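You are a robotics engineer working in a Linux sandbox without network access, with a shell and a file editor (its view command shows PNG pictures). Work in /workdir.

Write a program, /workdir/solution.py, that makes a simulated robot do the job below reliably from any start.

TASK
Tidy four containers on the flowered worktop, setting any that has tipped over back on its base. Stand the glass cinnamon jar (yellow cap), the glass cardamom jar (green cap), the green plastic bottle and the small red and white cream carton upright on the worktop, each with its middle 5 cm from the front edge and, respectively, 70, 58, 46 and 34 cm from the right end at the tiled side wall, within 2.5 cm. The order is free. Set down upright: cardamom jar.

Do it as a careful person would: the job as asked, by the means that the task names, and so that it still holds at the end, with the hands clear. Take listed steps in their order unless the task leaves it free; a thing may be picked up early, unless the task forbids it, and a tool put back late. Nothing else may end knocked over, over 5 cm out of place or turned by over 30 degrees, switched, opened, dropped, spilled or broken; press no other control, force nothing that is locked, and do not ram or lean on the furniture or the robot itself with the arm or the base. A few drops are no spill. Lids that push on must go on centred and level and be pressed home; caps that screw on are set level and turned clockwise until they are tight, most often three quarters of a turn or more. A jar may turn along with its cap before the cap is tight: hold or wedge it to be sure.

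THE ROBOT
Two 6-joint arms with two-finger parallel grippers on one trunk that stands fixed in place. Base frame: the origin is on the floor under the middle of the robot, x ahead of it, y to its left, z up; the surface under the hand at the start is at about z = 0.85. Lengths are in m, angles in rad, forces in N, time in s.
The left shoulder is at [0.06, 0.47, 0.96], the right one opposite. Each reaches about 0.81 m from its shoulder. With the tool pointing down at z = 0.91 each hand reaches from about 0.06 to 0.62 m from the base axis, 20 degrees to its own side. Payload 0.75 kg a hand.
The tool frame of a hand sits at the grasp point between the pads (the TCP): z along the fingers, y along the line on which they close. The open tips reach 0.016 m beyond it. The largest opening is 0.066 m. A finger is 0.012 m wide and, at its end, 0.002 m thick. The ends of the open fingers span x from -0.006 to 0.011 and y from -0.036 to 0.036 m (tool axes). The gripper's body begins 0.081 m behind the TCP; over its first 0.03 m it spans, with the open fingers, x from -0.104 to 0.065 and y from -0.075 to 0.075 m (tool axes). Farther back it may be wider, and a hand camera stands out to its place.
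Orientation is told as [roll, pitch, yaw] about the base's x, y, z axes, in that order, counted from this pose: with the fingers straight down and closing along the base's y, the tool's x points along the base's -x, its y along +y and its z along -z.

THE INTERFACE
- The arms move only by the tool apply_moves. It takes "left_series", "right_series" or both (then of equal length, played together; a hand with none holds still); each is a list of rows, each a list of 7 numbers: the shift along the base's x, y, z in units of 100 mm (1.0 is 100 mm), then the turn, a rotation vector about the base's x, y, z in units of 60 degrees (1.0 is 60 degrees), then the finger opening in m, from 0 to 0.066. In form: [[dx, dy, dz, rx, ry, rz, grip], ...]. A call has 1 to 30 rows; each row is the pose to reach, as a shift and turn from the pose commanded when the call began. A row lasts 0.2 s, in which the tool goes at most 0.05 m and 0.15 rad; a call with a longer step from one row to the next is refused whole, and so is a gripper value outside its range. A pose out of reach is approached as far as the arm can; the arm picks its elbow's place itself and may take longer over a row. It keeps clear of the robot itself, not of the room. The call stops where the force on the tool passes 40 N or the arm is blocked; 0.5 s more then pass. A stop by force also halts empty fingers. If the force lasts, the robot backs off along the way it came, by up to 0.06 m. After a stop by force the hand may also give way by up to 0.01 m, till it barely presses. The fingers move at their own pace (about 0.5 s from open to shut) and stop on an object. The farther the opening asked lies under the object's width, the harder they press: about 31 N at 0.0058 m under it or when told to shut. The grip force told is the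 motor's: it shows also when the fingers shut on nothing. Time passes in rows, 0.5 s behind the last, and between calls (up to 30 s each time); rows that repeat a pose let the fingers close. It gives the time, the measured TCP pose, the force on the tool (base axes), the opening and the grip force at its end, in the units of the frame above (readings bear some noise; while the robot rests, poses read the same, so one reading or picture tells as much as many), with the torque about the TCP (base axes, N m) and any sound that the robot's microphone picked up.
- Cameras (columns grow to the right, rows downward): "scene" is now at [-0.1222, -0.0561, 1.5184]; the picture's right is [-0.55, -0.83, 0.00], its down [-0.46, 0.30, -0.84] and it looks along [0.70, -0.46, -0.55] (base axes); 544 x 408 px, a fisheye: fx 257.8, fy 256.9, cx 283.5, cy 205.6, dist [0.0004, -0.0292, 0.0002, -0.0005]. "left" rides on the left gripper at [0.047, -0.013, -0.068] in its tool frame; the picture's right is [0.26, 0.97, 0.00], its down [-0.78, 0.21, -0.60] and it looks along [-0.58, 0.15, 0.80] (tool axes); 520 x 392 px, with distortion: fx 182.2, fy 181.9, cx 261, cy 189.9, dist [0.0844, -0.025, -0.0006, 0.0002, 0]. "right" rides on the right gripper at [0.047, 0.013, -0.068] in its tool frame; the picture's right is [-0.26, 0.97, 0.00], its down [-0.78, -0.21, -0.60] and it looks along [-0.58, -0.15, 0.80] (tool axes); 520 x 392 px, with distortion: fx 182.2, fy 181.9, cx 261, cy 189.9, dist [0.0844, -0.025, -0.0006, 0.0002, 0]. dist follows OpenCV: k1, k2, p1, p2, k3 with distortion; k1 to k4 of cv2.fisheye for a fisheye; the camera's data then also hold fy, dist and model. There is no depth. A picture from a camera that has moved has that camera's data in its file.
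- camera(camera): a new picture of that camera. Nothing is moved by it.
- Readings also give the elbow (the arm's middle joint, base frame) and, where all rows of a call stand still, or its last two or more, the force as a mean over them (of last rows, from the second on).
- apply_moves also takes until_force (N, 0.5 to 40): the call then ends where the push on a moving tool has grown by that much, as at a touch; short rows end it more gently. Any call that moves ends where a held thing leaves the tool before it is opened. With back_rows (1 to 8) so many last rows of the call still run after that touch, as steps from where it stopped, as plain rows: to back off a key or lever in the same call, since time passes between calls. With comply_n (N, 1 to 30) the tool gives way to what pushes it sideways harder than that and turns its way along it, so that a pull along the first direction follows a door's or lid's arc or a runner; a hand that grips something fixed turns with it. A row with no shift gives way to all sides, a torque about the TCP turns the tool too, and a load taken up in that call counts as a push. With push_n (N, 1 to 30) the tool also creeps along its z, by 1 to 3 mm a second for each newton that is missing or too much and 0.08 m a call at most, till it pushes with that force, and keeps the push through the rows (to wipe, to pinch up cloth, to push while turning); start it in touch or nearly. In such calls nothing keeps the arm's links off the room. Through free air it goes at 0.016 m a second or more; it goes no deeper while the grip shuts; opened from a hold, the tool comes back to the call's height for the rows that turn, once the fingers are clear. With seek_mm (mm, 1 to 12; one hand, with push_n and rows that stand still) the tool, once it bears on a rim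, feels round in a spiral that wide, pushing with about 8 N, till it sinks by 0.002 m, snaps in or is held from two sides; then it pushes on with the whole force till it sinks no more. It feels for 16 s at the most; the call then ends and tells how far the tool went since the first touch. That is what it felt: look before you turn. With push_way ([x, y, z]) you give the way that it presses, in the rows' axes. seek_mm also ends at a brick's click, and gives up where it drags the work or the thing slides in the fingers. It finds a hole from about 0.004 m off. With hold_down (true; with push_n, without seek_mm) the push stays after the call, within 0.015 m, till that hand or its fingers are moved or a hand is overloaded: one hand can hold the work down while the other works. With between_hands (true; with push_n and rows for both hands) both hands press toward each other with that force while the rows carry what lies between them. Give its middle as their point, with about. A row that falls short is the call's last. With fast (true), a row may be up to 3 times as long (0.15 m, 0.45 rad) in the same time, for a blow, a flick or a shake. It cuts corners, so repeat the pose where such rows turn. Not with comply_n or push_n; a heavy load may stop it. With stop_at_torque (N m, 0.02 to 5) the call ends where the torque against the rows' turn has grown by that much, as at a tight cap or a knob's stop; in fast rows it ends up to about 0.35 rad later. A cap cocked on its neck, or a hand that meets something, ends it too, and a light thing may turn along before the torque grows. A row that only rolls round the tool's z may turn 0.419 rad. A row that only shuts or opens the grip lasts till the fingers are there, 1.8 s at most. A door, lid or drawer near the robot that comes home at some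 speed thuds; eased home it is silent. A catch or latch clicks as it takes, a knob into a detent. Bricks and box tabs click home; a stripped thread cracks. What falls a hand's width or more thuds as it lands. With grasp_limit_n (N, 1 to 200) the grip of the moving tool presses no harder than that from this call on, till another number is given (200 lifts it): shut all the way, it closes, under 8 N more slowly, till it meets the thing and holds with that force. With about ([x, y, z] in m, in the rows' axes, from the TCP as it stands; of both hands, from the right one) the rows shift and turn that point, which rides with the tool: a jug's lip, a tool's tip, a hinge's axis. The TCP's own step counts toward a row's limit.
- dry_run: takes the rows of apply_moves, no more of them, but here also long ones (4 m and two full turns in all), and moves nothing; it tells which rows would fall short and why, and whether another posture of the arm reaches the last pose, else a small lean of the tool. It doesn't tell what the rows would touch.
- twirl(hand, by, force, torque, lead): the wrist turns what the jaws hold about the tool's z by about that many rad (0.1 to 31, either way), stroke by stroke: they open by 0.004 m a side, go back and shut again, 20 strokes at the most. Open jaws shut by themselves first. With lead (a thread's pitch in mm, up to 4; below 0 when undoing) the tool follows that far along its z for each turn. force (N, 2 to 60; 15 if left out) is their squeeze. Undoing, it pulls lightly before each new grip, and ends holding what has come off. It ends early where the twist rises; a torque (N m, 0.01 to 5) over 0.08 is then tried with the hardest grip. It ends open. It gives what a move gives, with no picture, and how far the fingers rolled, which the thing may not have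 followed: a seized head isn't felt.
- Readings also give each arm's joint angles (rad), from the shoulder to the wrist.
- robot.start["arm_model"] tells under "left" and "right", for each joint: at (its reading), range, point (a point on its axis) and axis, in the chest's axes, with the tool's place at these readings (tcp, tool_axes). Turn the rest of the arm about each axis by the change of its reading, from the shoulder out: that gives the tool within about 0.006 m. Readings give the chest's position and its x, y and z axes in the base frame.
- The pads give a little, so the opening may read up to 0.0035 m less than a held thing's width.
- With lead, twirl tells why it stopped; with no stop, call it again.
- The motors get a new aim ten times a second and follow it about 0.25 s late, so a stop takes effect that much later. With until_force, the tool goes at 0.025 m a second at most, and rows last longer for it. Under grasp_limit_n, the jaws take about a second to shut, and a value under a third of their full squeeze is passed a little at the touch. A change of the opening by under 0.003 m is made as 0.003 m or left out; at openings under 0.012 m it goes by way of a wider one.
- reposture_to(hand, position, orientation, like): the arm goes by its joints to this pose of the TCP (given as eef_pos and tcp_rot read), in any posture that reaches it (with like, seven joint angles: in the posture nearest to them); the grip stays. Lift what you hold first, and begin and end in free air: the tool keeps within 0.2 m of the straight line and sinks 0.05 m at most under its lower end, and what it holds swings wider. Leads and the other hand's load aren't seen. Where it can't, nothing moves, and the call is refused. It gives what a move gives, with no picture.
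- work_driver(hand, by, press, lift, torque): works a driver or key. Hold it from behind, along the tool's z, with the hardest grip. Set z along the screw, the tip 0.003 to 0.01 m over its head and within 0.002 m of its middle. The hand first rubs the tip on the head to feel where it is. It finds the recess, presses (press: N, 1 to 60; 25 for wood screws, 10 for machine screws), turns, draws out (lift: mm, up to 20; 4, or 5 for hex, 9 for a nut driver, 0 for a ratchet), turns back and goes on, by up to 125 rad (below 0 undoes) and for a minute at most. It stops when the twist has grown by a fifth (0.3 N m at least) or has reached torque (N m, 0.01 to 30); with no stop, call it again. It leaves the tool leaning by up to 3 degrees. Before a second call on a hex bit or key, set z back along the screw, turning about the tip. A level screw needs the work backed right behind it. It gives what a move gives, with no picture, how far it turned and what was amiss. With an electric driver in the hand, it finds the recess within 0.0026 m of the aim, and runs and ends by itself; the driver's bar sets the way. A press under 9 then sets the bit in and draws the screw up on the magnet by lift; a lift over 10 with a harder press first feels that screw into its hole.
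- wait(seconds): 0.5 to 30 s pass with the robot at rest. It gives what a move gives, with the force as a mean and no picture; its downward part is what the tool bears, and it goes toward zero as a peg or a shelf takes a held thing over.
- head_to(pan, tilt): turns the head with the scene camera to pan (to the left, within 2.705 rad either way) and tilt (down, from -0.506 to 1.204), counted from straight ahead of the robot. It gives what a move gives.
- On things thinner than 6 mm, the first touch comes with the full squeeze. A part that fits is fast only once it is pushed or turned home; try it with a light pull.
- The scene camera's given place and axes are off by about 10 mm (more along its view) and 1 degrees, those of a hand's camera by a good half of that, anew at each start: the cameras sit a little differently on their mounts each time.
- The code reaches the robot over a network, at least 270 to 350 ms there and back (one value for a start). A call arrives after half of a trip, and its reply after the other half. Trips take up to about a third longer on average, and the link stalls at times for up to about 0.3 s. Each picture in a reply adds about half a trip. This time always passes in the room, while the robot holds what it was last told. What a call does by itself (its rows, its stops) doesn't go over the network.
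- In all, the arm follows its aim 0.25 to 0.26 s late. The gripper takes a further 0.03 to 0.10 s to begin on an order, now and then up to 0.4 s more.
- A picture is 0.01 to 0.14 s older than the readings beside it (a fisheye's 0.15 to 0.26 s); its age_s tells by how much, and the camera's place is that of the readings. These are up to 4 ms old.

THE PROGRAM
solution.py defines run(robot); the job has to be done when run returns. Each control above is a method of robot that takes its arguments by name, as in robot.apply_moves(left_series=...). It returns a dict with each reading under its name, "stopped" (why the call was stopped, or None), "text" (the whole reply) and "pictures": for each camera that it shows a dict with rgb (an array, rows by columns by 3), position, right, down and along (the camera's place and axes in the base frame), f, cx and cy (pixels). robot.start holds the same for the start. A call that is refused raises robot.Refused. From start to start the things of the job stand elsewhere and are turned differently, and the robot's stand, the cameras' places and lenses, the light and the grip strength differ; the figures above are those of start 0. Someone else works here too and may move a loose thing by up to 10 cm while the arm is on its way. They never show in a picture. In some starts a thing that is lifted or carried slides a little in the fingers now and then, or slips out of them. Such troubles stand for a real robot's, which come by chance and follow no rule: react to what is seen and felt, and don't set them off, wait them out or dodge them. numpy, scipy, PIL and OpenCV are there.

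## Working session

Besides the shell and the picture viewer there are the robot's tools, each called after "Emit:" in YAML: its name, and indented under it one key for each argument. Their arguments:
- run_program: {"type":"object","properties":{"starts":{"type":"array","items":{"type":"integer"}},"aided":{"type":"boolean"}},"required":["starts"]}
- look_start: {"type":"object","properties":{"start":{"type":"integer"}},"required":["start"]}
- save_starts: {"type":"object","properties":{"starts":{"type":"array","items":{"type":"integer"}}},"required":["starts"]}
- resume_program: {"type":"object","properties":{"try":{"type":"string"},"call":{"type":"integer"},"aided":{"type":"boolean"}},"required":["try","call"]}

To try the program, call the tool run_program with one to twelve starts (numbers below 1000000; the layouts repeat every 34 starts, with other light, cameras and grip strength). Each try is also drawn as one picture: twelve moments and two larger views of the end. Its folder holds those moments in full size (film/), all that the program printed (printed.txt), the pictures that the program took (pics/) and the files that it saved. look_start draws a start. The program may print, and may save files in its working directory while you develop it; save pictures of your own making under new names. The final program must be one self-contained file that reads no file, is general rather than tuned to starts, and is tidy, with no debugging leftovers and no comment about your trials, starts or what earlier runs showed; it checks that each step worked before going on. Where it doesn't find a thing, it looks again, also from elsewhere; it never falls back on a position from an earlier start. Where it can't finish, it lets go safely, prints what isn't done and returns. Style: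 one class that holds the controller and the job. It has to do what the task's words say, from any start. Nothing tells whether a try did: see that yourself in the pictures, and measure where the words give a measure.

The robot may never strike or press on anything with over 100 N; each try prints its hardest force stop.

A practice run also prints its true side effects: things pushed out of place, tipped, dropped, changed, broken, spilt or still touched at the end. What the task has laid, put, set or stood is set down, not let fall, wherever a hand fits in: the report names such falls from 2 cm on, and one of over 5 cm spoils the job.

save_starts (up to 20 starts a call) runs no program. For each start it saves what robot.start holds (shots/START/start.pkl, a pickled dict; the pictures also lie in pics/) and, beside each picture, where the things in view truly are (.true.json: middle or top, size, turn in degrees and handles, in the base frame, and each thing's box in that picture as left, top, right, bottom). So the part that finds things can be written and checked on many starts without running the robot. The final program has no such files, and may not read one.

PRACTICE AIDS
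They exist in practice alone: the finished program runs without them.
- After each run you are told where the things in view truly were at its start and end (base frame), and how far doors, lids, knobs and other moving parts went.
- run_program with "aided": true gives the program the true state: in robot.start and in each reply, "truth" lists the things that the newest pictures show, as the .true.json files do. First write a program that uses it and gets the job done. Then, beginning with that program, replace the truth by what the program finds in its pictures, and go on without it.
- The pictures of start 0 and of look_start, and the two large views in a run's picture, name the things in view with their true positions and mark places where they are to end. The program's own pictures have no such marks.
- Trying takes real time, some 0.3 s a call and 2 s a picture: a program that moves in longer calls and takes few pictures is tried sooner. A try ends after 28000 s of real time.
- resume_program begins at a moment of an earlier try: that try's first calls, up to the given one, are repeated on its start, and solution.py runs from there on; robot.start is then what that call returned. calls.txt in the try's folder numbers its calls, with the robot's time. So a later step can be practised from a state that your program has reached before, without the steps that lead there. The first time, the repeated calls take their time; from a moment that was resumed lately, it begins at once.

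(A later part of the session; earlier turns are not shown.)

Emit:
run_program:
  starts: [2040,5171,10007,23456,40813,77777,131313,250250,386001,512345,700019,987654]

```text
start 2040: the program ran to its end; ended at 358 s after 154 calls; force stops 0; side effects: none; picture: runs/012_start2040/film.png
truly, at the start (base frame, m): spice jar middle [0.361, 0.102, 0.872], turned -90.0 degrees; front worktop top [0.345, 0.3, 0.85], turned -90.0 degrees; cardamom jar middle [0.36, -0.052, 0.872], turned -90.0 degrees; washing-up liquid middle [0.366, -0.183, 0.875], turned -97.0 degrees; single cream carton middle [0.351, -0.283, 0.878], turned -118.0 degrees; lid middle [0.315, -0.052, 0.872], turned -90.0 degrees; lid middle [0.317, 0.102, 0.872], turned -90.0 degrees; lid middle [0.294, -0.253, 0.877], turned -118.0 degrees; pitted date middle [0.44, -0.04, 0.858], turned 0.0 degrees; pitted date middle [0.44, 0.13, 0.858], turned 0.0 degrees; pitted date middle [0.521, -0.24, 0.858], turned 4.0 degrees; blender cord middle [0.598, -0.232, 0.863]; blender speed dial middle [0.517, 0.271, 0.89], turned to 0.0 degrees (shut 0.0, open 100.0); microwave power dial middle [0.723, -0.301, 1.034], turned to 180.0 degrees (shut 0.0, open 180.0); microwave timer dial middle [0.723, -0.301, 0.942], turned to 0.0 degrees (shut 0.0, open 300.0); blender jar middle [0.588, 0.319, 1.068], turned -90.0 degrees
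truly, at the end (base frame, m): spice jar middle [0.273, 0.084, 0.9], turned -149.0 degrees; front worktop top [0.345, 0.3, 0.85], turned -90.0 degrees; cardamom jar middle [0.272, -0.041, 0.9], turned -161.0 degrees; washing-up liquid middle [0.269, -0.157, 0.963], turned -129.0 degrees; single cream carton middle [0.27, -0.279, 0.916], turned -148.0 degrees; blender lid middle [0.588, 0.318, 1.17], turned -90.0 degrees; lid shutter middle [0.604, 0.324, 1.181], slid to 0.0 (shut 0.0, open 0.014); lid middle [0.27, -0.279, 0.981], turned -148.0 degrees; blender plug middle [0.58, -0.608, 1.02], turned 180.0 degrees; blender jar middle [0.588, 0.319, 1.068], turned -90.0 degrees
truly, parts that move: blender speed dial turns from 0 (shut) to 100 (open) degrees: 0 at the start, 0 to 0 on the way, 0 at the end; microwave power dial turns from 0 (shut) to 180 (open) degrees: 180 at the start, 180 to 180 on the way, 180 at the end; microwave timer dial turns from 0 (shut) to 300 (open) degrees: 0 at the start, 0 to 0 on the way, 0 at the end; lid shutter slides from 0 (shut) to 14 (open) mm: 0 at the start, 0 to 0 on the way, 0 at the end; right cupboard door turns from 0 (shut) to 108 (open) degrees: 0 at the start, 0 to 0 on the way, 0 at the end; microwave door turns from 0 (shut) to 100 (open) degrees: 0 at the start, 0 to 0 on the way, 0 at the end; narrow cupboard door turns from 0 (shut) to 108 (open) degrees: 0 at the start, 0 to 0 on the way, 0 at the end
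Done: the green bottle stands 0.1 cm from its place.
Done: the cream carton stands 0.2 cm from its place.
Done: the cinnamon jar stands 0.3 cm from its place.
Done: the cardamom jar stands 0.5 cm from its place.

start 5171: the program ran to its end; ended at 344 s after 145 calls; force stops 0; side effects: none; picture: runs/012_start5171/film.png
truly, at the start (base frame, m): spice jar middle [0.361, 0.052, 0.872], turned -90.0 degrees; front worktop top [0.345, 0.25, 0.85], turned -90.0 degrees; cardamom jar middle [0.36, -0.102, 0.872], turned -90.0 degrees; washing-up liquid middle [0.378, -0.291, 0.875], turned -90.0 degrees; single cream carton middle [0.435, -0.488, 0.916], turned 91.0 degrees; lid middle [0.435, -0.488, 0.981], turned 91.0 degrees; blender lid middle [0.588, 0.268, 1.17], turned -90.0 degrees; lid shutter middle [0.604, 0.274, 1.181], slid to 0.0 (shut 0.0, open 0.014); plastic milk jug middle [0.561, 0.555, 0.925], turned 120.0 degrees; blender jar middle [0.588, 0.269, 1.068], turned -90.0 degrees; lid middle [0.315, -0.102, 0.872], turned -90.0 degrees; tall glass middle [0.54, 0.68, 0.918], turned -90.0 degrees; pitted date middle [0.521, -0.29, 0.858], turned 0.0 degrees; blender speed dial middle [0.517, 0.221, 0.89], turned to 0.0 degrees (shut 0.0, open 100.0); blender base middle [0.588, 0.269, 0.919], turned -90.0 degrees; pitted date middle [0.44, -0.09, 0.858], turned 0.0 degrees
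truly, at the end (base frame, m): spice jar middle [0.272, 0.032, 0.9], turned -133.0 degrees; front worktop top [0.345, 0.25, 0.85], turned -90.0 degrees; cardamom jar middle [0.268, -0.088, 0.9], turned -136.0 degrees; washing-up liquid middle [0.265, -0.203, 0.963], turned -139.0 degrees; single cream carton middle [0.272, -0.325, 0.916], turned 91.0 degrees; lid middle [0.272, -0.325, 0.981], turned 91.0 degrees; blender lid middle [0.588, 0.268, 1.17], turned -90.0 degrees; lid shutter middle [0.604, 0.274, 1.181], slid to 0.0 (shut 0.0, open 0.014); blender plug middle [0.58, -0.658, 1.02], turned 180.0 degrees
truly, parts that move: lid shutter slides from 0 (shut) to 14 (open) mm: 0 at the start, 0 to 0 on the way, 0 at the end; blender speed dial turns from 0 (shut) to 100 (open) degrees: 0 at the start, 0 to 0 on the way, 0 at the end; microwave power dial turns from 0 (shut) to 180 (open) degrees: 180 at the start, 180 to 180 on the way, 180 at the end; microwave timer dial turns from 0 (shut) to 300 (open) degrees: 0 at the start, 0 to 0 on the way, 0 at the end; microwave door turns from 0 (shut) to 100 (open) degrees: 0 at the start, 0 to 0 on the way, 0 at the end; right cupboard door turns from 0 (shut) to 108 (open) degrees: 0 at the start, 0 to 0 on the way, 0 at the end; narrow cupboard door turns from 0 (shut) to 108 (open) degrees: 0 at the start, 0 to 0 on the way, 0 at the end
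Done: the green bottle stands 0.8 cm from its place.
Done: the cream carton stands 0.5 cm from its place.
Done: the cinnamon jar stands 0.2 cm from its place.
Done: the cardamom jar stands 0.4 cm from its place.

start 10007: the program ran to its end; ended at 332 s after 146 calls; force stops 0; side effects: none; picture: runs/012_start10007/film.png
truly, at the start (base frame, m): spice jar middle [0.411, 0.052, 0.872], turned -90.0 degrees; front worktop top [0.395, 0.25, 0.85], turned -90.0 degrees; cardamom jar middle [0.41, -0.102, 0.872], turned -90.0 degrees; washing-up liquid middle [0.428, -0.291, 0.875], turned -90.0 degrees; single cream carton middle [0.496, -0.396, 0.916], turned 113.0 degrees; lid middle [0.496, -0.396, 0.981], turned 113.0 degrees; blender plug middle [0.63, -0.658, 1.02], turned 180.0 degrees; plastic milk jug middle [0.611, 0.555, 0.925], turned 120.0 degrees; blender lid middle [0.638, 0.268, 1.17], turned -90.0 degrees; blender jar middle [0.638, 0.269, 1.068], turned -90.0 degrees; lid shutter middle [0.654, 0.274, 1.181], slid to 0.0 (shut 0.0, open 0.014); microwave power dial middle [0.773, -0.351, 1.034], turned to 180.0 degrees (shut 0.0, open 180.0); blender cord middle [0.648, -0.282, 0.863]; tall glass middle [0.59, 0.68, 0.918], turned -90.0 degrees; lid middle [0.365, -0.102, 0.872], turned -90.0 degrees; blender speed dial middle [0.567, 0.221, 0.89], turned to 0.0 degrees (shut 0.0, open 100.0)
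truly, at the end (base frame, m): spice jar middle [0.323, 0.032, 0.9], turned -119.0 degrees; front worktop top [0.395, 0.25, 0.85], turned -90.0 degrees; cardamom jar middle [0.321, -0.089, 0.9], turned -148.0 degrees; washing-up liquid middle [0.316, -0.206, 0.963], turned -138.0 degrees; single cream carton middle [0.321, -0.327, 0.916], turned 113.0 degrees; lid middle [0.321, -0.327, 0.981], turned 113.0 degrees; blender lid middle [0.638, 0.268, 1.17], turned -90.0 degrees; lid shutter middle [0.654, 0.274, 1.181], slid to 0.0 (shut 0.0, open 0.014)
truly, parts that move: lid shutter slides from 0 (shut) to 14 (open) mm: 0 at the start, 0 to 0 on the way, 0 at the end; microwave power dial turns from 0 (shut) to 180 (open) degrees: 180 at the start, 180 to 180 on the way, 180 at the end; blender speed dial turns from 0 (shut) to 100 (open) degrees: 0 at the start, 0 to 0 on the way, 0 at the end; microwave timer dial turns from 0 (shut) to 300 (open) degrees: 0 at the start, 0 to 0 on the way, 0 at the end; right cupboard door turns from 0 (shut) to 108 (open) degrees: 0 at the start, 0 to 0 on the way, 0 at the end; microwave door turns from 0 (shut) to 100 (open) degrees: 0 at the start, 0 to 0 on the way, 0 at the end; narrow cupboard door turns from 0 (shut) to 108 (open) degrees: 0 at the start, 0 to 0 on the way, 0 at the end
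Done: the green bottle stands 0.5 cm from its place.
Done: the cream carton stands 0.4 cm from its place.
Done: the cinnamon jar stands 0.5 cm from its place.
Done: the cardamom jar stands 0.2 cm from its place.

start 23456: the program ran to its end; ended at 341 s after 149 calls; force stops 0; side effects: none; picture: runs/012_start23456/film.png
truly, at the start (base frame, m): spice jar middle [0.361, 0.102, 0.872], turned -90.0 degrees; front worktop top [0.345, 0.3, 0.85], turned -90.0 degrees; cardamom jar middle [0.36, -0.052, 0.872], turned -90.0 degrees; washing-up liquid middle [0.378, -0.241, 0.875], turned -90.0 degrees; single cream carton middle [0.452, -0.371, 0.916], turned 124.0 degrees; lid middle [0.452, -0.371, 0.981], turned 124.0 degrees; blender jar middle [0.587, 0.32, 1.068], turned -90.0 degrees; blender lid middle [0.588, 0.319, 1.17], turned -90.0 degrees; plastic milk jug middle [0.561, 0.605, 0.925], turned 120.0 degrees; lid shutter middle [0.604, 0.324, 1.181], slid to 0.0 (shut 0.0, open 0.014); blender plug middle [0.58, -0.608, 1.02], turned -180.0 degrees; pitted date middle [0.521, -0.24, 0.858], turned 0.0 degrees; blender base middle [0.588, 0.319, 0.919], turned -90.0 degrees; blender speed dial middle [0.517, 0.271, 0.89], turned to 0.0 degrees (shut 0.0, open 100.0); microwave power dial middle [0.723, -0.301, 1.034], turned to 180.0 degrees (shut 0.0, open 180.0); blender cord middle [0.598, -0.232, 0.863]
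truly, at the end (base frame, m): spice jar middle [0.273, 0.083, 0.9], turned -148.0 degrees; front worktop top [0.345, 0.3, 0.85], turned -90.0 degrees; cardamom jar middle [0.271, -0.039, 0.9], turned -153.0 degrees; washing-up liquid middle [0.27, -0.152, 0.963], turned -138.0 degrees; single cream carton middle [0.268, -0.279, 0.916], turned 123.0 degrees; blender lid middle [0.588, 0.319, 1.17], turned -90.0 degrees; lid shutter middle [0.604, 0.324, 1.181], slid to 0.0 (shut 0.0, open 0.014); lid middle [0.268, -0.279, 0.981], turned 123.0 degrees; blender plug middle [0.58, -0.608, 1.02], turned -180.0 degrees; blender jar middle [0.587, 0.32, 1.068], turned -90.0 degrees
truly, parts that move: lid shutter slides from 0 (shut) to 14 (open) mm: 0 at the start, 0 to 0 on the way, 0 at the end; blender speed dial turns from 0 (shut) to 100 (open) degrees: 0 at the start, 0 to 0 on the way, 0 at the end; microwave power dial turns from 0 (shut) to 180 (open) degrees: 180 at the start, 180 to 180 on the way, 180 at the end; microwave timer dial turns from 0 (shut) to 300 (open) degrees: 0 at the start, 0 to 0 on the way, 0 at the end; microwave door turns from 0 (shut) to 100 (open) degrees: 0 at the start, 0 to 0 on the way, 0 at the end; right cupboard door turns from 0 (shut) to 108 (open) degrees: 0 at the start, 0 to 0 on the way, 0 at the end; narrow cupboard door turns from 0 (shut) to 108 (open) degrees: 0 at the start, 0 to 0 on the way, 0 at the end
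Done: the green bottle stands 0.7 cm from its place.
Done: the cream carton stands 0.4 cm from its place.
Done: the cinnamon jar stands 0.4 cm from its place.
Done: the cardamom jar stands 0.1 cm from its place.

start 40813: the program ran to its end; ended at 356 s after 150 calls; force stops 0; side effects: none; picture: runs/012_start40813/film.png
truly, at the start (base frame, m): spice jar middle [0.361, 0.102, 0.872], turned -90.0 degrees; front worktop top [0.345, 0.3, 0.85], turned -90.0 degrees; cardamom jar middle [0.36, -0.052, 0.872], turned -90.0 degrees; washing-up liquid middle [0.378, -0.241, 0.875], turned -90.0 degrees; single cream carton middle [0.408, -0.468, 0.916], turned 131.0 degrees; lid middle [0.317, 0.102, 0.872], turned -90.0 degrees; lid middle [0.408, -0.468, 0.981], turned 131.0 degrees; lid middle [0.315, -0.052, 0.872], turned -90.0 degrees; pitted date middle [0.44, -0.04, 0.858], turned 0.0 degrees; pitted date middle [0.44, 0.13, 0.858], turned 0.0 degrees; pitted date middle [0.521, -0.24, 0.858], turned 0.0 degrees; blender speed dial middle [0.517, 0.271, 0.89], turned to 0.0 degrees (shut 0.0, open 100.0); blender jar middle [0.587, 0.32, 1.068], turned -90.0 degrees; microwave power dial middle [0.723, -0.301, 1.034], turned to 180.0 degrees (shut 0.0, open 180.0); blender cord middle [0.598, -0.232, 0.863]; blender lid middle [0.588, 0.319, 1.17], turned -90.0 degrees
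truly, at the end (base frame, m): spice jar middle [0.272, 0.083, 0.9], turned -148.0 degrees; front worktop top [0.345, 0.3, 0.85], turned -90.0 degrees; cardamom jar middle [0.27, -0.038, 0.9], turned -151.0 degrees; washing-up liquid middle [0.268, -0.158, 0.963], turned -137.0 degrees; single cream carton middle [0.272, -0.279, 0.916], turned 131.0 degrees; blender lid middle [0.588, 0.319, 1.17], turned -90.0 degrees; lid shutter middle [0.604, 0.324, 1.181], slid to 0.0 (shut 0.0, open 0.014); lid middle [0.272, -0.279, 0.981], turned 131.0 degrees; blender plug middle [0.58, -0.608, 1.02], turned -180.0 degrees; blender jar middle [0.587, 0.32, 1.068], turned -90.0 degrees
truly, parts that move: blender speed dial turns from 0 (shut) to 100 (open) degrees: 0 at the start, 0 to 0 on the way, 0 at the end; microwave power dial turns from 0 (shut) to 180 (open) degrees: 180 at the start, 180 to 180 on the way, 180 at the end; lid shutter slides from 0 (shut) to 14 (open) mm: 0 at the start, 0 to 0 on the way, 0 at the end; microwave timer dial turns from 0 (shut) to 300 (open) degrees: 0 at the start, 0 to 0 on the way, 0 at the end; right cupboard door turns from 0 (shut) to 108 (open) degrees: 0 at the start, 0 to 0 on the way, 0 at the end; microwave door turns from 0 (shut) to 100 (open) degrees: 0 at the start, 0 to 0 on the way, 0 at the end; narrow cupboard door turns from 0 (shut) to 108 (open) degrees: 0 at the start, 0 to 0 on the way, 0 at the end
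Done: the green bottle stands 0.3 cm from its place.
Done: the cream carton stands 0.1 cm from its place.
Done: the cinnamon jar stands 0.3 cm from its place.
Done: the cardamom jar stands 0.1 cm from its place.

start 77777: the program ran to its end; ended at 355 s after 154 calls; force stops 0; side effects: none; picture: runs/012_start77777/film.png
truly, at the start (base frame, m): spice jar middle [0.361, 0.102, 0.872], turned -90.0 degrees; front worktop top [0.345, 0.3, 0.85], turned -90.0 degrees; cardamom jar middle [0.36, -0.052, 0.872], turned -90.0 degrees; washing-up liquid middle [0.378, -0.241, 0.875], turned -90.0 degrees; single cream carton middle [0.434, -0.362, 0.916], turned -55.0 degrees; lid middle [0.434, -0.362, 0.981], turned -55.0 degrees; blender jar middle [0.588, 0.319, 1.068], turned -90.0 degrees; blender lid middle [0.588, 0.318, 1.17], turned -90.0 degrees; plastic milk jug middle [0.561, 0.605, 0.925], turned 120.0 degrees; lid shutter middle [0.604, 0.324, 1.181], slid to 0.0 (shut 0.0, open 0.014); blender plug middle [0.58, -0.608, 1.02], turned 180.0 degrees; blender base middle [0.588, 0.319, 0.919], turned -90.0 degrees; blender speed dial middle [0.517, 0.271, 0.89], turned to 0.0 degrees (shut 0.0, open 100.0); blender cord middle [0.598, -0.232, 0.863]; microwave power dial middle [0.723, -0.301, 1.034], turned to 180.0 degrees (shut 0.0, open 180.0); tall glass middle [0.54, 0.73, 0.918], turned -90.0 degrees
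truly, at the end (base frame, m): spice jar middle [0.273, 0.083, 0.9], turned -150.0 degrees; front worktop top [0.345, 0.3, 0.85], turned -90.0 degrees; cardamom jar middle [0.274, -0.044, 0.9], turned -154.0 degrees; washing-up liquid middle [0.27, -0.156, 0.962], turned -140.0 degrees; single cream carton middle [0.271, -0.279, 0.916], turned -55.0 degrees; blender lid middle [0.588, 0.318, 1.17], turned -90.0 degrees; lid shutter middle [0.604, 0.324, 1.181], slid to 0.0 (shut 0.0, open 0.014); lid middle [0.271, -0.279, 0.981], turned -55.0 degrees; blender plug middle [0.58, -0.608, 1.02], turned 180.0 degrees; blender jar middle [0.588, 0.319, 1.068], turned -90.0 degrees
truly, parts that move: lid shutter slides from 0 (shut) to 14 (open) mm: 0 at the start, 0 to 0 on the way, 0 at the end; blender speed dial turns from 0 (shut) to 100 (open) degrees: 0 at the start, 0 to 0 on the way, 0 at the end; microwave power dial turns from 0 (shut) to 180 (open) degrees: 180 at the start, 180 to 180 on the way, 180 at the end; microwave timer dial turns from 0 (shut) to 300 (open) degrees: 0 at the start, 0 to 0 on the way, 0 at the end; microwave door turns from 0 (shut) to 100 (open) degrees: 0 at the start, 0 to 0 on the way, 0 at the end; right cupboard door turns from 0 (shut) to 108 (open) degrees: 0 at the start, 0 to 0 on the way, 0 at the end; narrow cupboard door turns from 0 (shut) to 108 (open) degrees: 0 at the start, 0 to 0 on the way, 0 at the end
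Done: the green bottle stands 0.2 cm from its place.
Done: the cream carton stands 0.2 cm from its place.
Done: the cinnamon jar stands 0.4 cm from its place.
Done: the cardamom jar stands 0.6 cm from its place.

start 131313: the program ran to its end; ended at 360 s after 149 calls; force stops 0; side effects: none; picture: runs/012_start131313/film.png
truly, at the start (base frame, m): spice jar middle [0.361, 0.102, 0.872], turned -90.0 degrees; front worktop top [0.345, 0.3, 0.85], turned -90.0 degrees; cardamom jar middle [0.36, -0.052, 0.872], turned -90.0 degrees; washing-up liquid middle [0.378, -0.241, 0.875], turned -90.0 degrees; single cream carton middle [0.44, -0.38, 0.916], turned -112.0 degrees; lid middle [0.44, -0.38, 0.981], turned -112.0 degrees; blender lid middle [0.588, 0.318, 1.17], turned -90.0 degrees; lid shutter middle [0.604, 0.324, 1.181], slid to 0.0 (shut 0.0, open 0.014); blender jar middle [0.588, 0.319, 1.068], turned -90.0 degrees; pitted date middle [0.521, -0.24, 0.858], turned 0.0 degrees; lid middle [0.315, -0.052, 0.872], turned -90.0 degrees; plastic milk jug middle [0.561, 0.605, 0.925], turned 120.0 degrees; blender speed dial middle [0.517, 0.271, 0.89], turned to 0.0 degrees (shut 0.0, open 100.0); pitted date middle [0.44, -0.04, 0.858], turned 0.0 degrees; blender base middle [0.588, 0.319, 0.919], turned -90.0 degrees; blender cord middle [0.598, -0.232, 0.863]
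truly, at the end (base frame, m): spice jar middle [0.276, 0.083, 0.9], turned -149.0 degrees; front worktop top [0.345, 0.3, 0.85], turned -90.0 degrees; cardamom jar middle [0.271, -0.038, 0.9], turned -152.0 degrees; washing-up liquid middle [0.268, -0.158, 0.963], turned -138.0 degrees; single cream carton middle [0.274, -0.279, 0.916], turned -113.0 degrees; blender lid middle [0.588, 0.318, 1.17], turned -90.0 degrees; lid shutter middle [0.604, 0.324, 1.181], slid to 0.0 (shut 0.0, open 0.014); lid middle [0.274, -0.279, 0.981], turned -113.0 degrees; blender plug middle [0.58, -0.608, 1.02], turned 180.0 degrees; blender jar middle [0.588, 0.319, 1.068], turned -90.0 degrees
truly, parts that move: lid shutter slides from 0 (shut) to 14 (open) mm: 0 at the start, 0 to 0 on the way, 0 at the end; blender speed dial turns from 0 (shut) to 100 (open) degrees: 0 at the start, 0 to 0 on the way, 0 at the end; microwave power dial turns from 0 (shut) to 180 (open) degrees: 180 at the start, 180 to 180 on the way, 180 at the end; microwave timer dial turns from 0 (shut) to 300 (open) degrees: 0 at the start, 0 to 0 on the way, 0 at the end; right cupboard door turns from 0 (shut) to 108 (open) degrees: 0 at the start, 0 to 0 on the way, 0 at the end; microwave door turns from 0 (shut) to 100 (open) degrees: 0 at the start, 0 to 0 on the way, 0 at the end; narrow cupboard door turns from 0 (shut) to 108 (open) degrees: 0 at the start, 0 to 0 on the way, 0 at the end
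Done: the green bottle stands 0.3 cm from its place.
Done: the cream carton stands 0.4 cm from its place.
Done: the cinnamon jar stands 0.6 cm from its place.
Done: the cardamom jar stands 0.1 cm from its place.

start 250250: the program ran to its end; ended at 361 s after 151 calls; force stops 0; side effects: none; picture: runs/012_start250250/film.png
truly, at the start (base frame, m): spice jar middle [0.411, 0.102, 0.872], turned -90.0 degrees; front worktop top [0.395, 0.3, 0.85], turned -90.0 degrees; cardamom jar middle [0.41, -0.052, 0.872], turned -90.0 degrees; washing-up liquid middle [0.428, -0.241, 0.875], turned -90.0 degrees; single cream carton middle [0.466, -0.309, 0.916], turned 3.0 degrees; lid middle [0.367, 0.102, 0.872], turned -90.0 degrees; lid middle [0.365, -0.052, 0.872], turned -90.0 degrees; lid middle [0.466, -0.309, 0.981], turned 3.0 degrees; pitted date middle [0.49, -0.04, 0.858], turned 0.0 degrees; pitted date middle [0.49, 0.13, 0.858], turned 0.0 degrees; blender speed dial middle [0.567, 0.271, 0.89], turned to 0.0 degrees (shut 0.0, open 100.0)
truly, at the end (base frame, m): spice jar middle [0.324, 0.084, 0.9], turned -135.0 degrees; front worktop top [0.395, 0.3, 0.85], turned -90.0 degrees; cardamom jar middle [0.321, -0.04, 0.9], turned -152.0 degrees; washing-up liquid middle [0.316, -0.155, 0.963], turned -155.0 degrees; single cream carton middle [0.323, -0.276, 0.916], turned 3.0 degrees; blender lid middle [0.638, 0.319, 1.17], turned -90.0 degrees; lid middle [0.323, -0.276, 0.981], turned 3.0 degrees; lid shutter middle [0.654, 0.324, 1.181], slid to 0.0 (shut 0.0, open 0.014)
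truly, parts that move: blender speed dial turns from 0 (shut) to 100 (open) degrees: 0 at the start, 0 to 0 on the way, 0 at the end; lid shutter slides from 0 (shut) to 14 (open) mm: 0 at the start, 0 to 0 on the way, 0 at the end; microwave power dial turns from 0 (shut) to 180 (open) degrees: 180 at the start, 180 to 180 on the way, 180 at the end; microwave timer dial turns from 0 (shut) to 300 (open) degrees: 0 at the start, 0 to 0 on the way, 0 at the end; right cupboard door turns from 0 (shut) to 108 (open) degrees: 0 at the start, 0 to 0 on the way, 0 at the end; microwave door turns from 0 (shut) to 100 (open) degrees: 0 at the start, 0 to 0 on the way, 0 at the end; narrow cupboard door turns from 0 (shut) to 108 (open) degrees: 0 at the start, 0 to 0 on the way, 0 at the end
Done: the green bottle stands 0.4 cm from its place.
Done: the cream carton stands 0.2 cm from its place.
Done: the cinnamon jar stands 0.5 cm from its place.
Done: the cardamom jar stands 0.3 cm from its place.

start 386001: the program ran to its end; ended at 346 s after 151 calls; force stops 0; side effects: none; picture: runs/012_start386001/film.png
truly, at the start (base frame, m): spice jar middle [0.361, 0.052, 0.872], turned -90.0 degrees; front worktop top [0.345, 0.25, 0.85], turned -90.0 degrees; cardamom jar middle [0.36, -0.102, 0.872], turned -90.0 degrees; washing-up liquid middle [0.378, -0.291, 0.875], turned -90.0 degrees; single cream carton middle [0.441, -0.503, 0.916], turned 106.0 degrees; lid middle [0.441, -0.503, 0.981], turned 106.0 degrees; blender lid middle [0.588, 0.269, 1.17], turned -90.0 degrees; plastic milk jug middle [0.561, 0.555, 0.925], turned 120.0 degrees; lid shutter middle [0.604, 0.274, 1.181], slid to 0.0 (shut 0.0, open 0.014); pitted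 date middle [0.521, -0.29, 0.858], turned 0.0 degrees; blender jar middle [0.587, 0.27, 1.068], turned -90.0 degrees; lid middle [0.315, -0.102, 0.872], turned -90.0 degrees; tall glass middle [0.54, 0.68, 0.918], turned -90.0 degrees; blender plug middle [0.58, -0.658, 1.02], turned -180.0 degrees; blender cord middle [0.598, -0.282, 0.863]; microwave power dial middle [0.723, -0.351, 1.034], turned to 180.0 degrees (shut 0.0, open 180.0)
truly, at the end (base frame, m): spice jar middle [0.273, 0.032, 0.9], turned -134.0 degrees; front worktop top [0.345, 0.25, 0.85], turned -90.0 degrees; cardamom jar middle [0.272, -0.09, 0.9], turned -136.0 degrees; washing-up liquid middle [0.268, -0.21, 0.962], turned -137.0 degrees; single cream carton middle [0.279, -0.338, 0.916], turned 122.0 degrees; lid middle [0.279, -0.338, 0.981], turned 122.0 degrees; blender lid middle [0.588, 0.269, 1.17], turned -90.0 degrees; lid shutter middle [0.604, 0.274, 1.181], slid to 0.0 (shut 0.0, open 0.014)
truly, parts that move: lid shutter slides from 0 (shut) to 14 (open) mm: 0 at the start, 0 to 0 on the way, 0 at the end; microwave power dial turns from 0 (shut) to 180 (open) degrees: 180 at the start, 180 to 180 on the way, 180 at the end; blender speed dial turns from 0 (shut) to 100 (open) degrees: 0 at the start, 0 to 0 on the way, 0 at the end; microwave timer dial turns from 0 (shut) to 300 (open) degrees: 0 at the start, 0 to 0 on the way, 0 at the end; microwave door turns from 0 (shut) to 100 (open) degrees: 0 at the start, 0 to 0 on the way, 0 at the end; right cupboard door turns from 0 (shut) to 108 (open) degrees: 0 at the start, 0 to 0 on the way, 0 at the end; narrow cupboard door turns from 0 (shut) to 108 (open) degrees: 0 at the start, 0 to 0 on the way, 0 at the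 end
Done: the green bottle stands 0.3 cm from its place.
Done: the cream carton stands 1.0 cm from its place.
Done: the cinnamon jar stands 0.1 cm from its place.
Done: the cardamom jar stands 0.1 cm from its place.

start 512345: the program did not end by itself; ended at 80 s after 40 calls; force stops 0; side effects: none; picture: runs/012_start512345/film.png
truly, at the start (base frame, m): spice jar middle [0.361, 0.052, 0.872], turned -90.0 degrees; front worktop top [0.345, 0.25, 0.85], turned -90.0 degrees; cardamom jar middle [0.36, -0.102, 0.872], turned -90.0 degrees; washing-up liquid middle [0.378, -0.291, 0.875], turned -90.0 degrees; single cream carton middle [0.441, -0.503, 0.916], turned 106.0 degrees; plastic milk jug middle [0.561, 0.555, 0.925], turned 120.0 degrees; blender lid middle [0.588, 0.268, 1.17], turned -90.0 degrees; blender jar middle [0.588, 0.269, 1.068], turned -90.0 degrees; lid shutter middle [0.604, 0.274, 1.181], slid to 0.0 (shut 0.0, open 0.014); tall glass middle [0.54, 0.68, 0.918], turned -90.0 degrees; pitted date middle [0.521, -0.29, 0.858], turned 0.0 degrees; lid middle [0.315, -0.102, 0.872], turned -90.0 degrees; blender base middle [0.588, 0.269, 0.919], turned -90.0 degrees; blender speed dial middle [0.517, 0.221, 0.89], turned to 0.0 degrees (shut 0.0, open 100.0); pitted date middle [0.44, -0.09, 0.858], turned 0.0 degrees; tall glass middle [0.66, 0.65, 0.918], turned -90.0 degrees
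truly, at the end (base frame, m): spice jar middle [0.361, 0.052, 0.872], turned -90.0 degrees; front worktop top [0.345, 0.25, 0.85], turned -90.0 degrees; cardamom jar middle [0.36, -0.102, 0.872], turned -90.0 degrees; washing-up liquid middle [0.378, -0.291, 0.875], turned -90.0 degrees; single cream carton middle [0.441, -0.503, 0.916], turned 106.0 degrees; lid middle [0.441, -0.503, 0.981], turned 106.0 degrees; blender lid middle [0.588, 0.268, 1.17], turned -90.0 degrees; lid shutter middle [0.604, 0.274, 1.181], slid to 0.0 (shut 0.0, open 0.014)
truly, parts that move: lid shutter slides from 0 (shut) to 14 (open) mm: 0 at the start, 0 to 0 on the way, 0 at the end; blender speed dial turns from 0 (shut) to 100 (open) degrees: 0 at the start, 0 to 0 on the way, 0 at the end; microwave power dial turns from 0 (shut) to 180 (open) degrees: 180 at the start, 180 to 180 on the way, 180 at the end; microwave timer dial turns from 0 (shut) to 300 (open) degrees: 0 at the start, 0 to 0 on the way, 0 at the end; microwave door turns from 0 (shut) to 100 (open) degrees: 0 at the start, 0 to 0 on the way, 0 at the end

start 700019: the program ran to its end; ended at 365 s after 153 calls; force stops 0; side effects: none; picture: runs/012_start700019/film.png
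truly, at the start (base frame, m): spice jar middle [0.361, 0.102, 0.872], turned -90.0 degrees; front worktop top [0.345, 0.3, 0.85], turned -90.0 degrees; cardamom jar middle [0.36, -0.052, 0.872], turned -90.0 degrees; washing-up liquid middle [0.385, -0.234, 0.875], turned -87.0 degrees; single cream carton middle [0.408, -0.314, 0.916], turned -130.0 degrees; lid middle [0.408, -0.314, 0.981], turned -130.0 degrees; lid middle [0.315, -0.052, 0.872], turned -90.0 degrees; blender lid middle [0.588, 0.319, 1.17], turned -90.0 degrees; lid shutter middle [0.604, 0.324, 1.181], slid to 0.0 (shut 0.0, open 0.014); blender jar middle [0.587, 0.32, 1.068], turned -90.0 degrees; pitted date middle [0.44, -0.04, 0.858], turned 0.0 degrees; plastic milk jug middle [0.561, 0.605, 0.925], turned 120.0 degrees; blender speed dial middle [0.517, 0.271, 0.89], turned to 0.0 degrees (shut 0.0, open 100.0); blender base middle [0.588, 0.319, 0.919], turned -90.0 degrees; lid middle [0.317, 0.102, 0.872], turned -90.0 degrees; blender cord middle [0.598, -0.232, 0.863]
truly, at the end (base frame, m): spice jar middle [0.271, 0.083, 0.9], turned -149.0 degrees; front worktop top [0.345, 0.3, 0.85], turned -90.0 degrees; cardamom jar middle [0.278, -0.043, 0.9], turned -135.0 degrees; washing-up liquid middle [0.273, -0.16, 0.963], turned -129.0 degrees; single cream carton middle [0.269, -0.278, 0.916], turned -130.0 degrees; blender lid middle [0.588, 0.319, 1.17], turned -90.0 degrees; lid shutter middle [0.604, 0.324, 1.181], slid to 0.0 (shut 0.0, open 0.014); lid middle [0.269, -0.278, 0.981], turned -130.0 degrees; blender plug middle [0.58, -0.608, 1.02], turned -180.0 degrees; blender jar middle [0.587, 0.32, 1.068], turned -90.0 degrees
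truly, parts that move: lid shutter slides from 0 (shut) to 14 (open) mm: 0 at the start, 0 to 0 on the way, 0 at the end; blender speed dial turns from 0 (shut) to 100 (open) degrees: 0 at the start, 0 to 0 on the way, 0 at the end; microwave power dial turns from 0 (shut) to 180 (open) degrees: 180 at the start, 180 to 180 on the way, 180 at the end; microwave timer dial turns from 0 (shut) to 300 (open) degrees: 0 at the start, 0 to 0 on the way, 0 at the end; microwave door turns from 0 (shut) to 100 (open) degrees: 0 at the start, 0 to 0 on the way, 0 at the end; right cupboard door turns from 0 (shut) to 108 (open) degrees: 0 at the start, 0 to 0 on the way, 0 at the end; narrow cupboard door turns from 0 (shut) to 108 (open) degrees: 0 at the start, 0 to 0 on the way, 0 at the end
Done: the green bottle stands 0.3 cm from its place.
Done: the cream carton stands 0.2 cm from its place.
Done: the cinnamon jar stands 0.3 cm from its place.
Done: the cardamom jar stands 0.9 cm from its place.

start 987654: the program ran to its end; ended at 344 s after 152 calls; force stops 0; side effects: none; picture: runs/012_start987654/film.png
truly, at the start (base frame, m): spice jar middle [0.361, 0.102, 0.872], turned -90.0 degrees; front worktop top [0.345, 0.3, 0.85], turned -90.0 degrees; cardamom jar middle [0.36, -0.052, 0.872], turned -90.0 degrees; washing-up liquid middle [0.38, -0.231, 0.875], turned -92.0 degrees; single cream carton middle [0.444, -0.302, 0.916], turned -98.0 degrees; lid middle [0.315, -0.052, 0.872], turned -90.0 degrees; lid middle [0.317, 0.102, 0.872], turned -90.0 degrees; lid middle [0.444, -0.302, 0.981], turned -98.0 degrees; pitted date middle [0.44, -0.04, 0.858], turned 0.0 degrees; pitted date middle [0.44, 0.13, 0.858], turned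 0.0 degrees; blender speed dial middle [0.517, 0.271, 0.89], turned to 0.0 degrees (shut 0.0, open 100.0); pitted date middle [0.522, -0.239, 0.858], turned 1.0 degrees; blender jar middle [0.588, 0.319, 1.068], turned -90.0 degrees; blender lid middle [0.588, 0.318, 1.17], turned -90.0 degrees; blender cord middle [0.598, -0.232, 0.863]; blender plug middle [0.58, -0.608, 1.02], turned 180.0 degrees
truly, at the end (base frame, m): spice jar middle [0.272, 0.084, 0.9], turned -149.0 degrees; front worktop top [0.345, 0.3, 0.85], turned -90.0 degrees; cardamom jar middle [0.27, -0.038, 0.9], turned -152.0 degrees; washing-up liquid middle [0.269, -0.16, 0.962], turned -121.0 degrees; single cream carton middle [0.272, -0.274, 0.916], turned -98.0 degrees; blender lid middle [0.588, 0.318, 1.17], turned -90.0 degrees; lid shutter middle [0.604, 0.324, 1.181], slid to 0.0 (shut 0.0, open 0.014); lid middle [0.272, -0.274, 0.981], turned -98.0 degrees; blender plug middle [0.58, -0.608, 1.02], turned 180.0 degrees; blender jar middle [0.588, 0.319, 1.068], turned -90.0 degrees
truly, parts that move: blender speed dial turns from 0 (shut) to 100 (open) degrees: 0 at the start, 0 to 0 on the way, 0 at the end; lid shutter slides from 0 (shut) to 14 (open) mm: 0 at the start, 0 to 0 on the way, 0 at the end; microwave power dial turns from 0 (shut) to 180 (open) degrees: 180 at the start, 180 to 180 on the way, 180 at the end; microwave timer dial turns from 0 (shut) to 300 (open) degrees: 0 at the start, 0 to 0 on the way, 0 at the end; right cupboard door turns from 0 (shut) to 108 (open) degrees: 0 at the start, 0 to 0 on the way, 0 at the end; microwave door turns from 0 (shut) to 100 (open) degrees: 0 at the start, 0 to 0 on the way, 0 at the end; narrow cupboard door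 turns from 0 (shut) to 108 (open) degrees: 0 at the start, 0 to 0 on the way, 0 at the end
Done: the green bottle stands 0.2 cm from its place.
Done: the cream carton stands 0.6 cm from its place.
Done: the cinnamon jar stands 0.2 cm from its place.
Done: the cardamom jar stands 0.2 cm from its place.
```

```bash
cd /workdir; ls runs | tail -30; ls runs/012_start512345 runs/012_start512345/pics; cat runs/012_start512345/printed.txt; cat runs/012_start512345/calls.txt | tail -50
```

```text
009_start107
009_start108
009_start112
009_start124
010_start1
010_start10
010_start102
010_start14
010_start34
010_start6
011_start136
011_start34
011_start37
011_start45
011_start54
011_start56
011_start61
011_start67
012_start10007
012_start131313
012_start2040
012_start23456
012_start250250
012_start386001
012_start40813
012_start512345
012_start5171
012_start700019
012_start77777
012_start987654
runs/012_start512345:
calls.txt
film
film.png
pics
printed.txt
solution.py

runs/012_start512345/pics:
000_left.json
000_left.png
000_right.json
000_right.png
000_scene.json
000_scene.png
005_scene.json
005_scene.png
007_scene.json
007_scene.png
009_scene.json
009_scene.png
011_scene.json
011_scene.png
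013_scene.json
013_scene.png
014_scene.json
014_scene.png
018_right.json
018_right.png
022_right.json
022_right.png
026_right.json
026_right.png
030_right.json
030_right.png
035_left.json
035_left.png
039_left.json
039_left.png
043_left.json
043_left.png
047_left.json
047_left.png
049_scene.json
049_scene.png
1 3.5 s apply_moves
2 7.1 s apply_moves
3 8.9 s head_to
4 9.2 s camera
5 11.1 s head_to
6 11.4 s camera
7 13.3 s head_to
8 13.6 s camera
9 15.5 s head_to
10 15.8 s camera
11 17.5 s head_to
12 17.8 s camera
13 21.8 s camera
14 27.0 s apply_moves
15 28.3 s wait
16 28.6 s camera
17 32.2 s apply_moves
18 33.5 s wait
19 33.8 s camera
20 36.9 s apply_moves
21 38.2 s wait
22 38.5 s camera
23 42.5 s apply_moves
24 43.8 s wait
25 44.1 s camera
26 48.5 s apply_moves
27 55.0 s apply_moves
28 56.3 s wait
29 56.6 s camera
30 60.2 s apply_moves
31 61.5 s wait
32 61.8 s camera
33 65.0 s apply_moves
34 66.3 s wait
35 66.6 s camera
36 70.5 s apply_moves
37 71.8 s wait
38 72.1 s camera
39 76.5 s apply_moves
40 79.5 s camera
```

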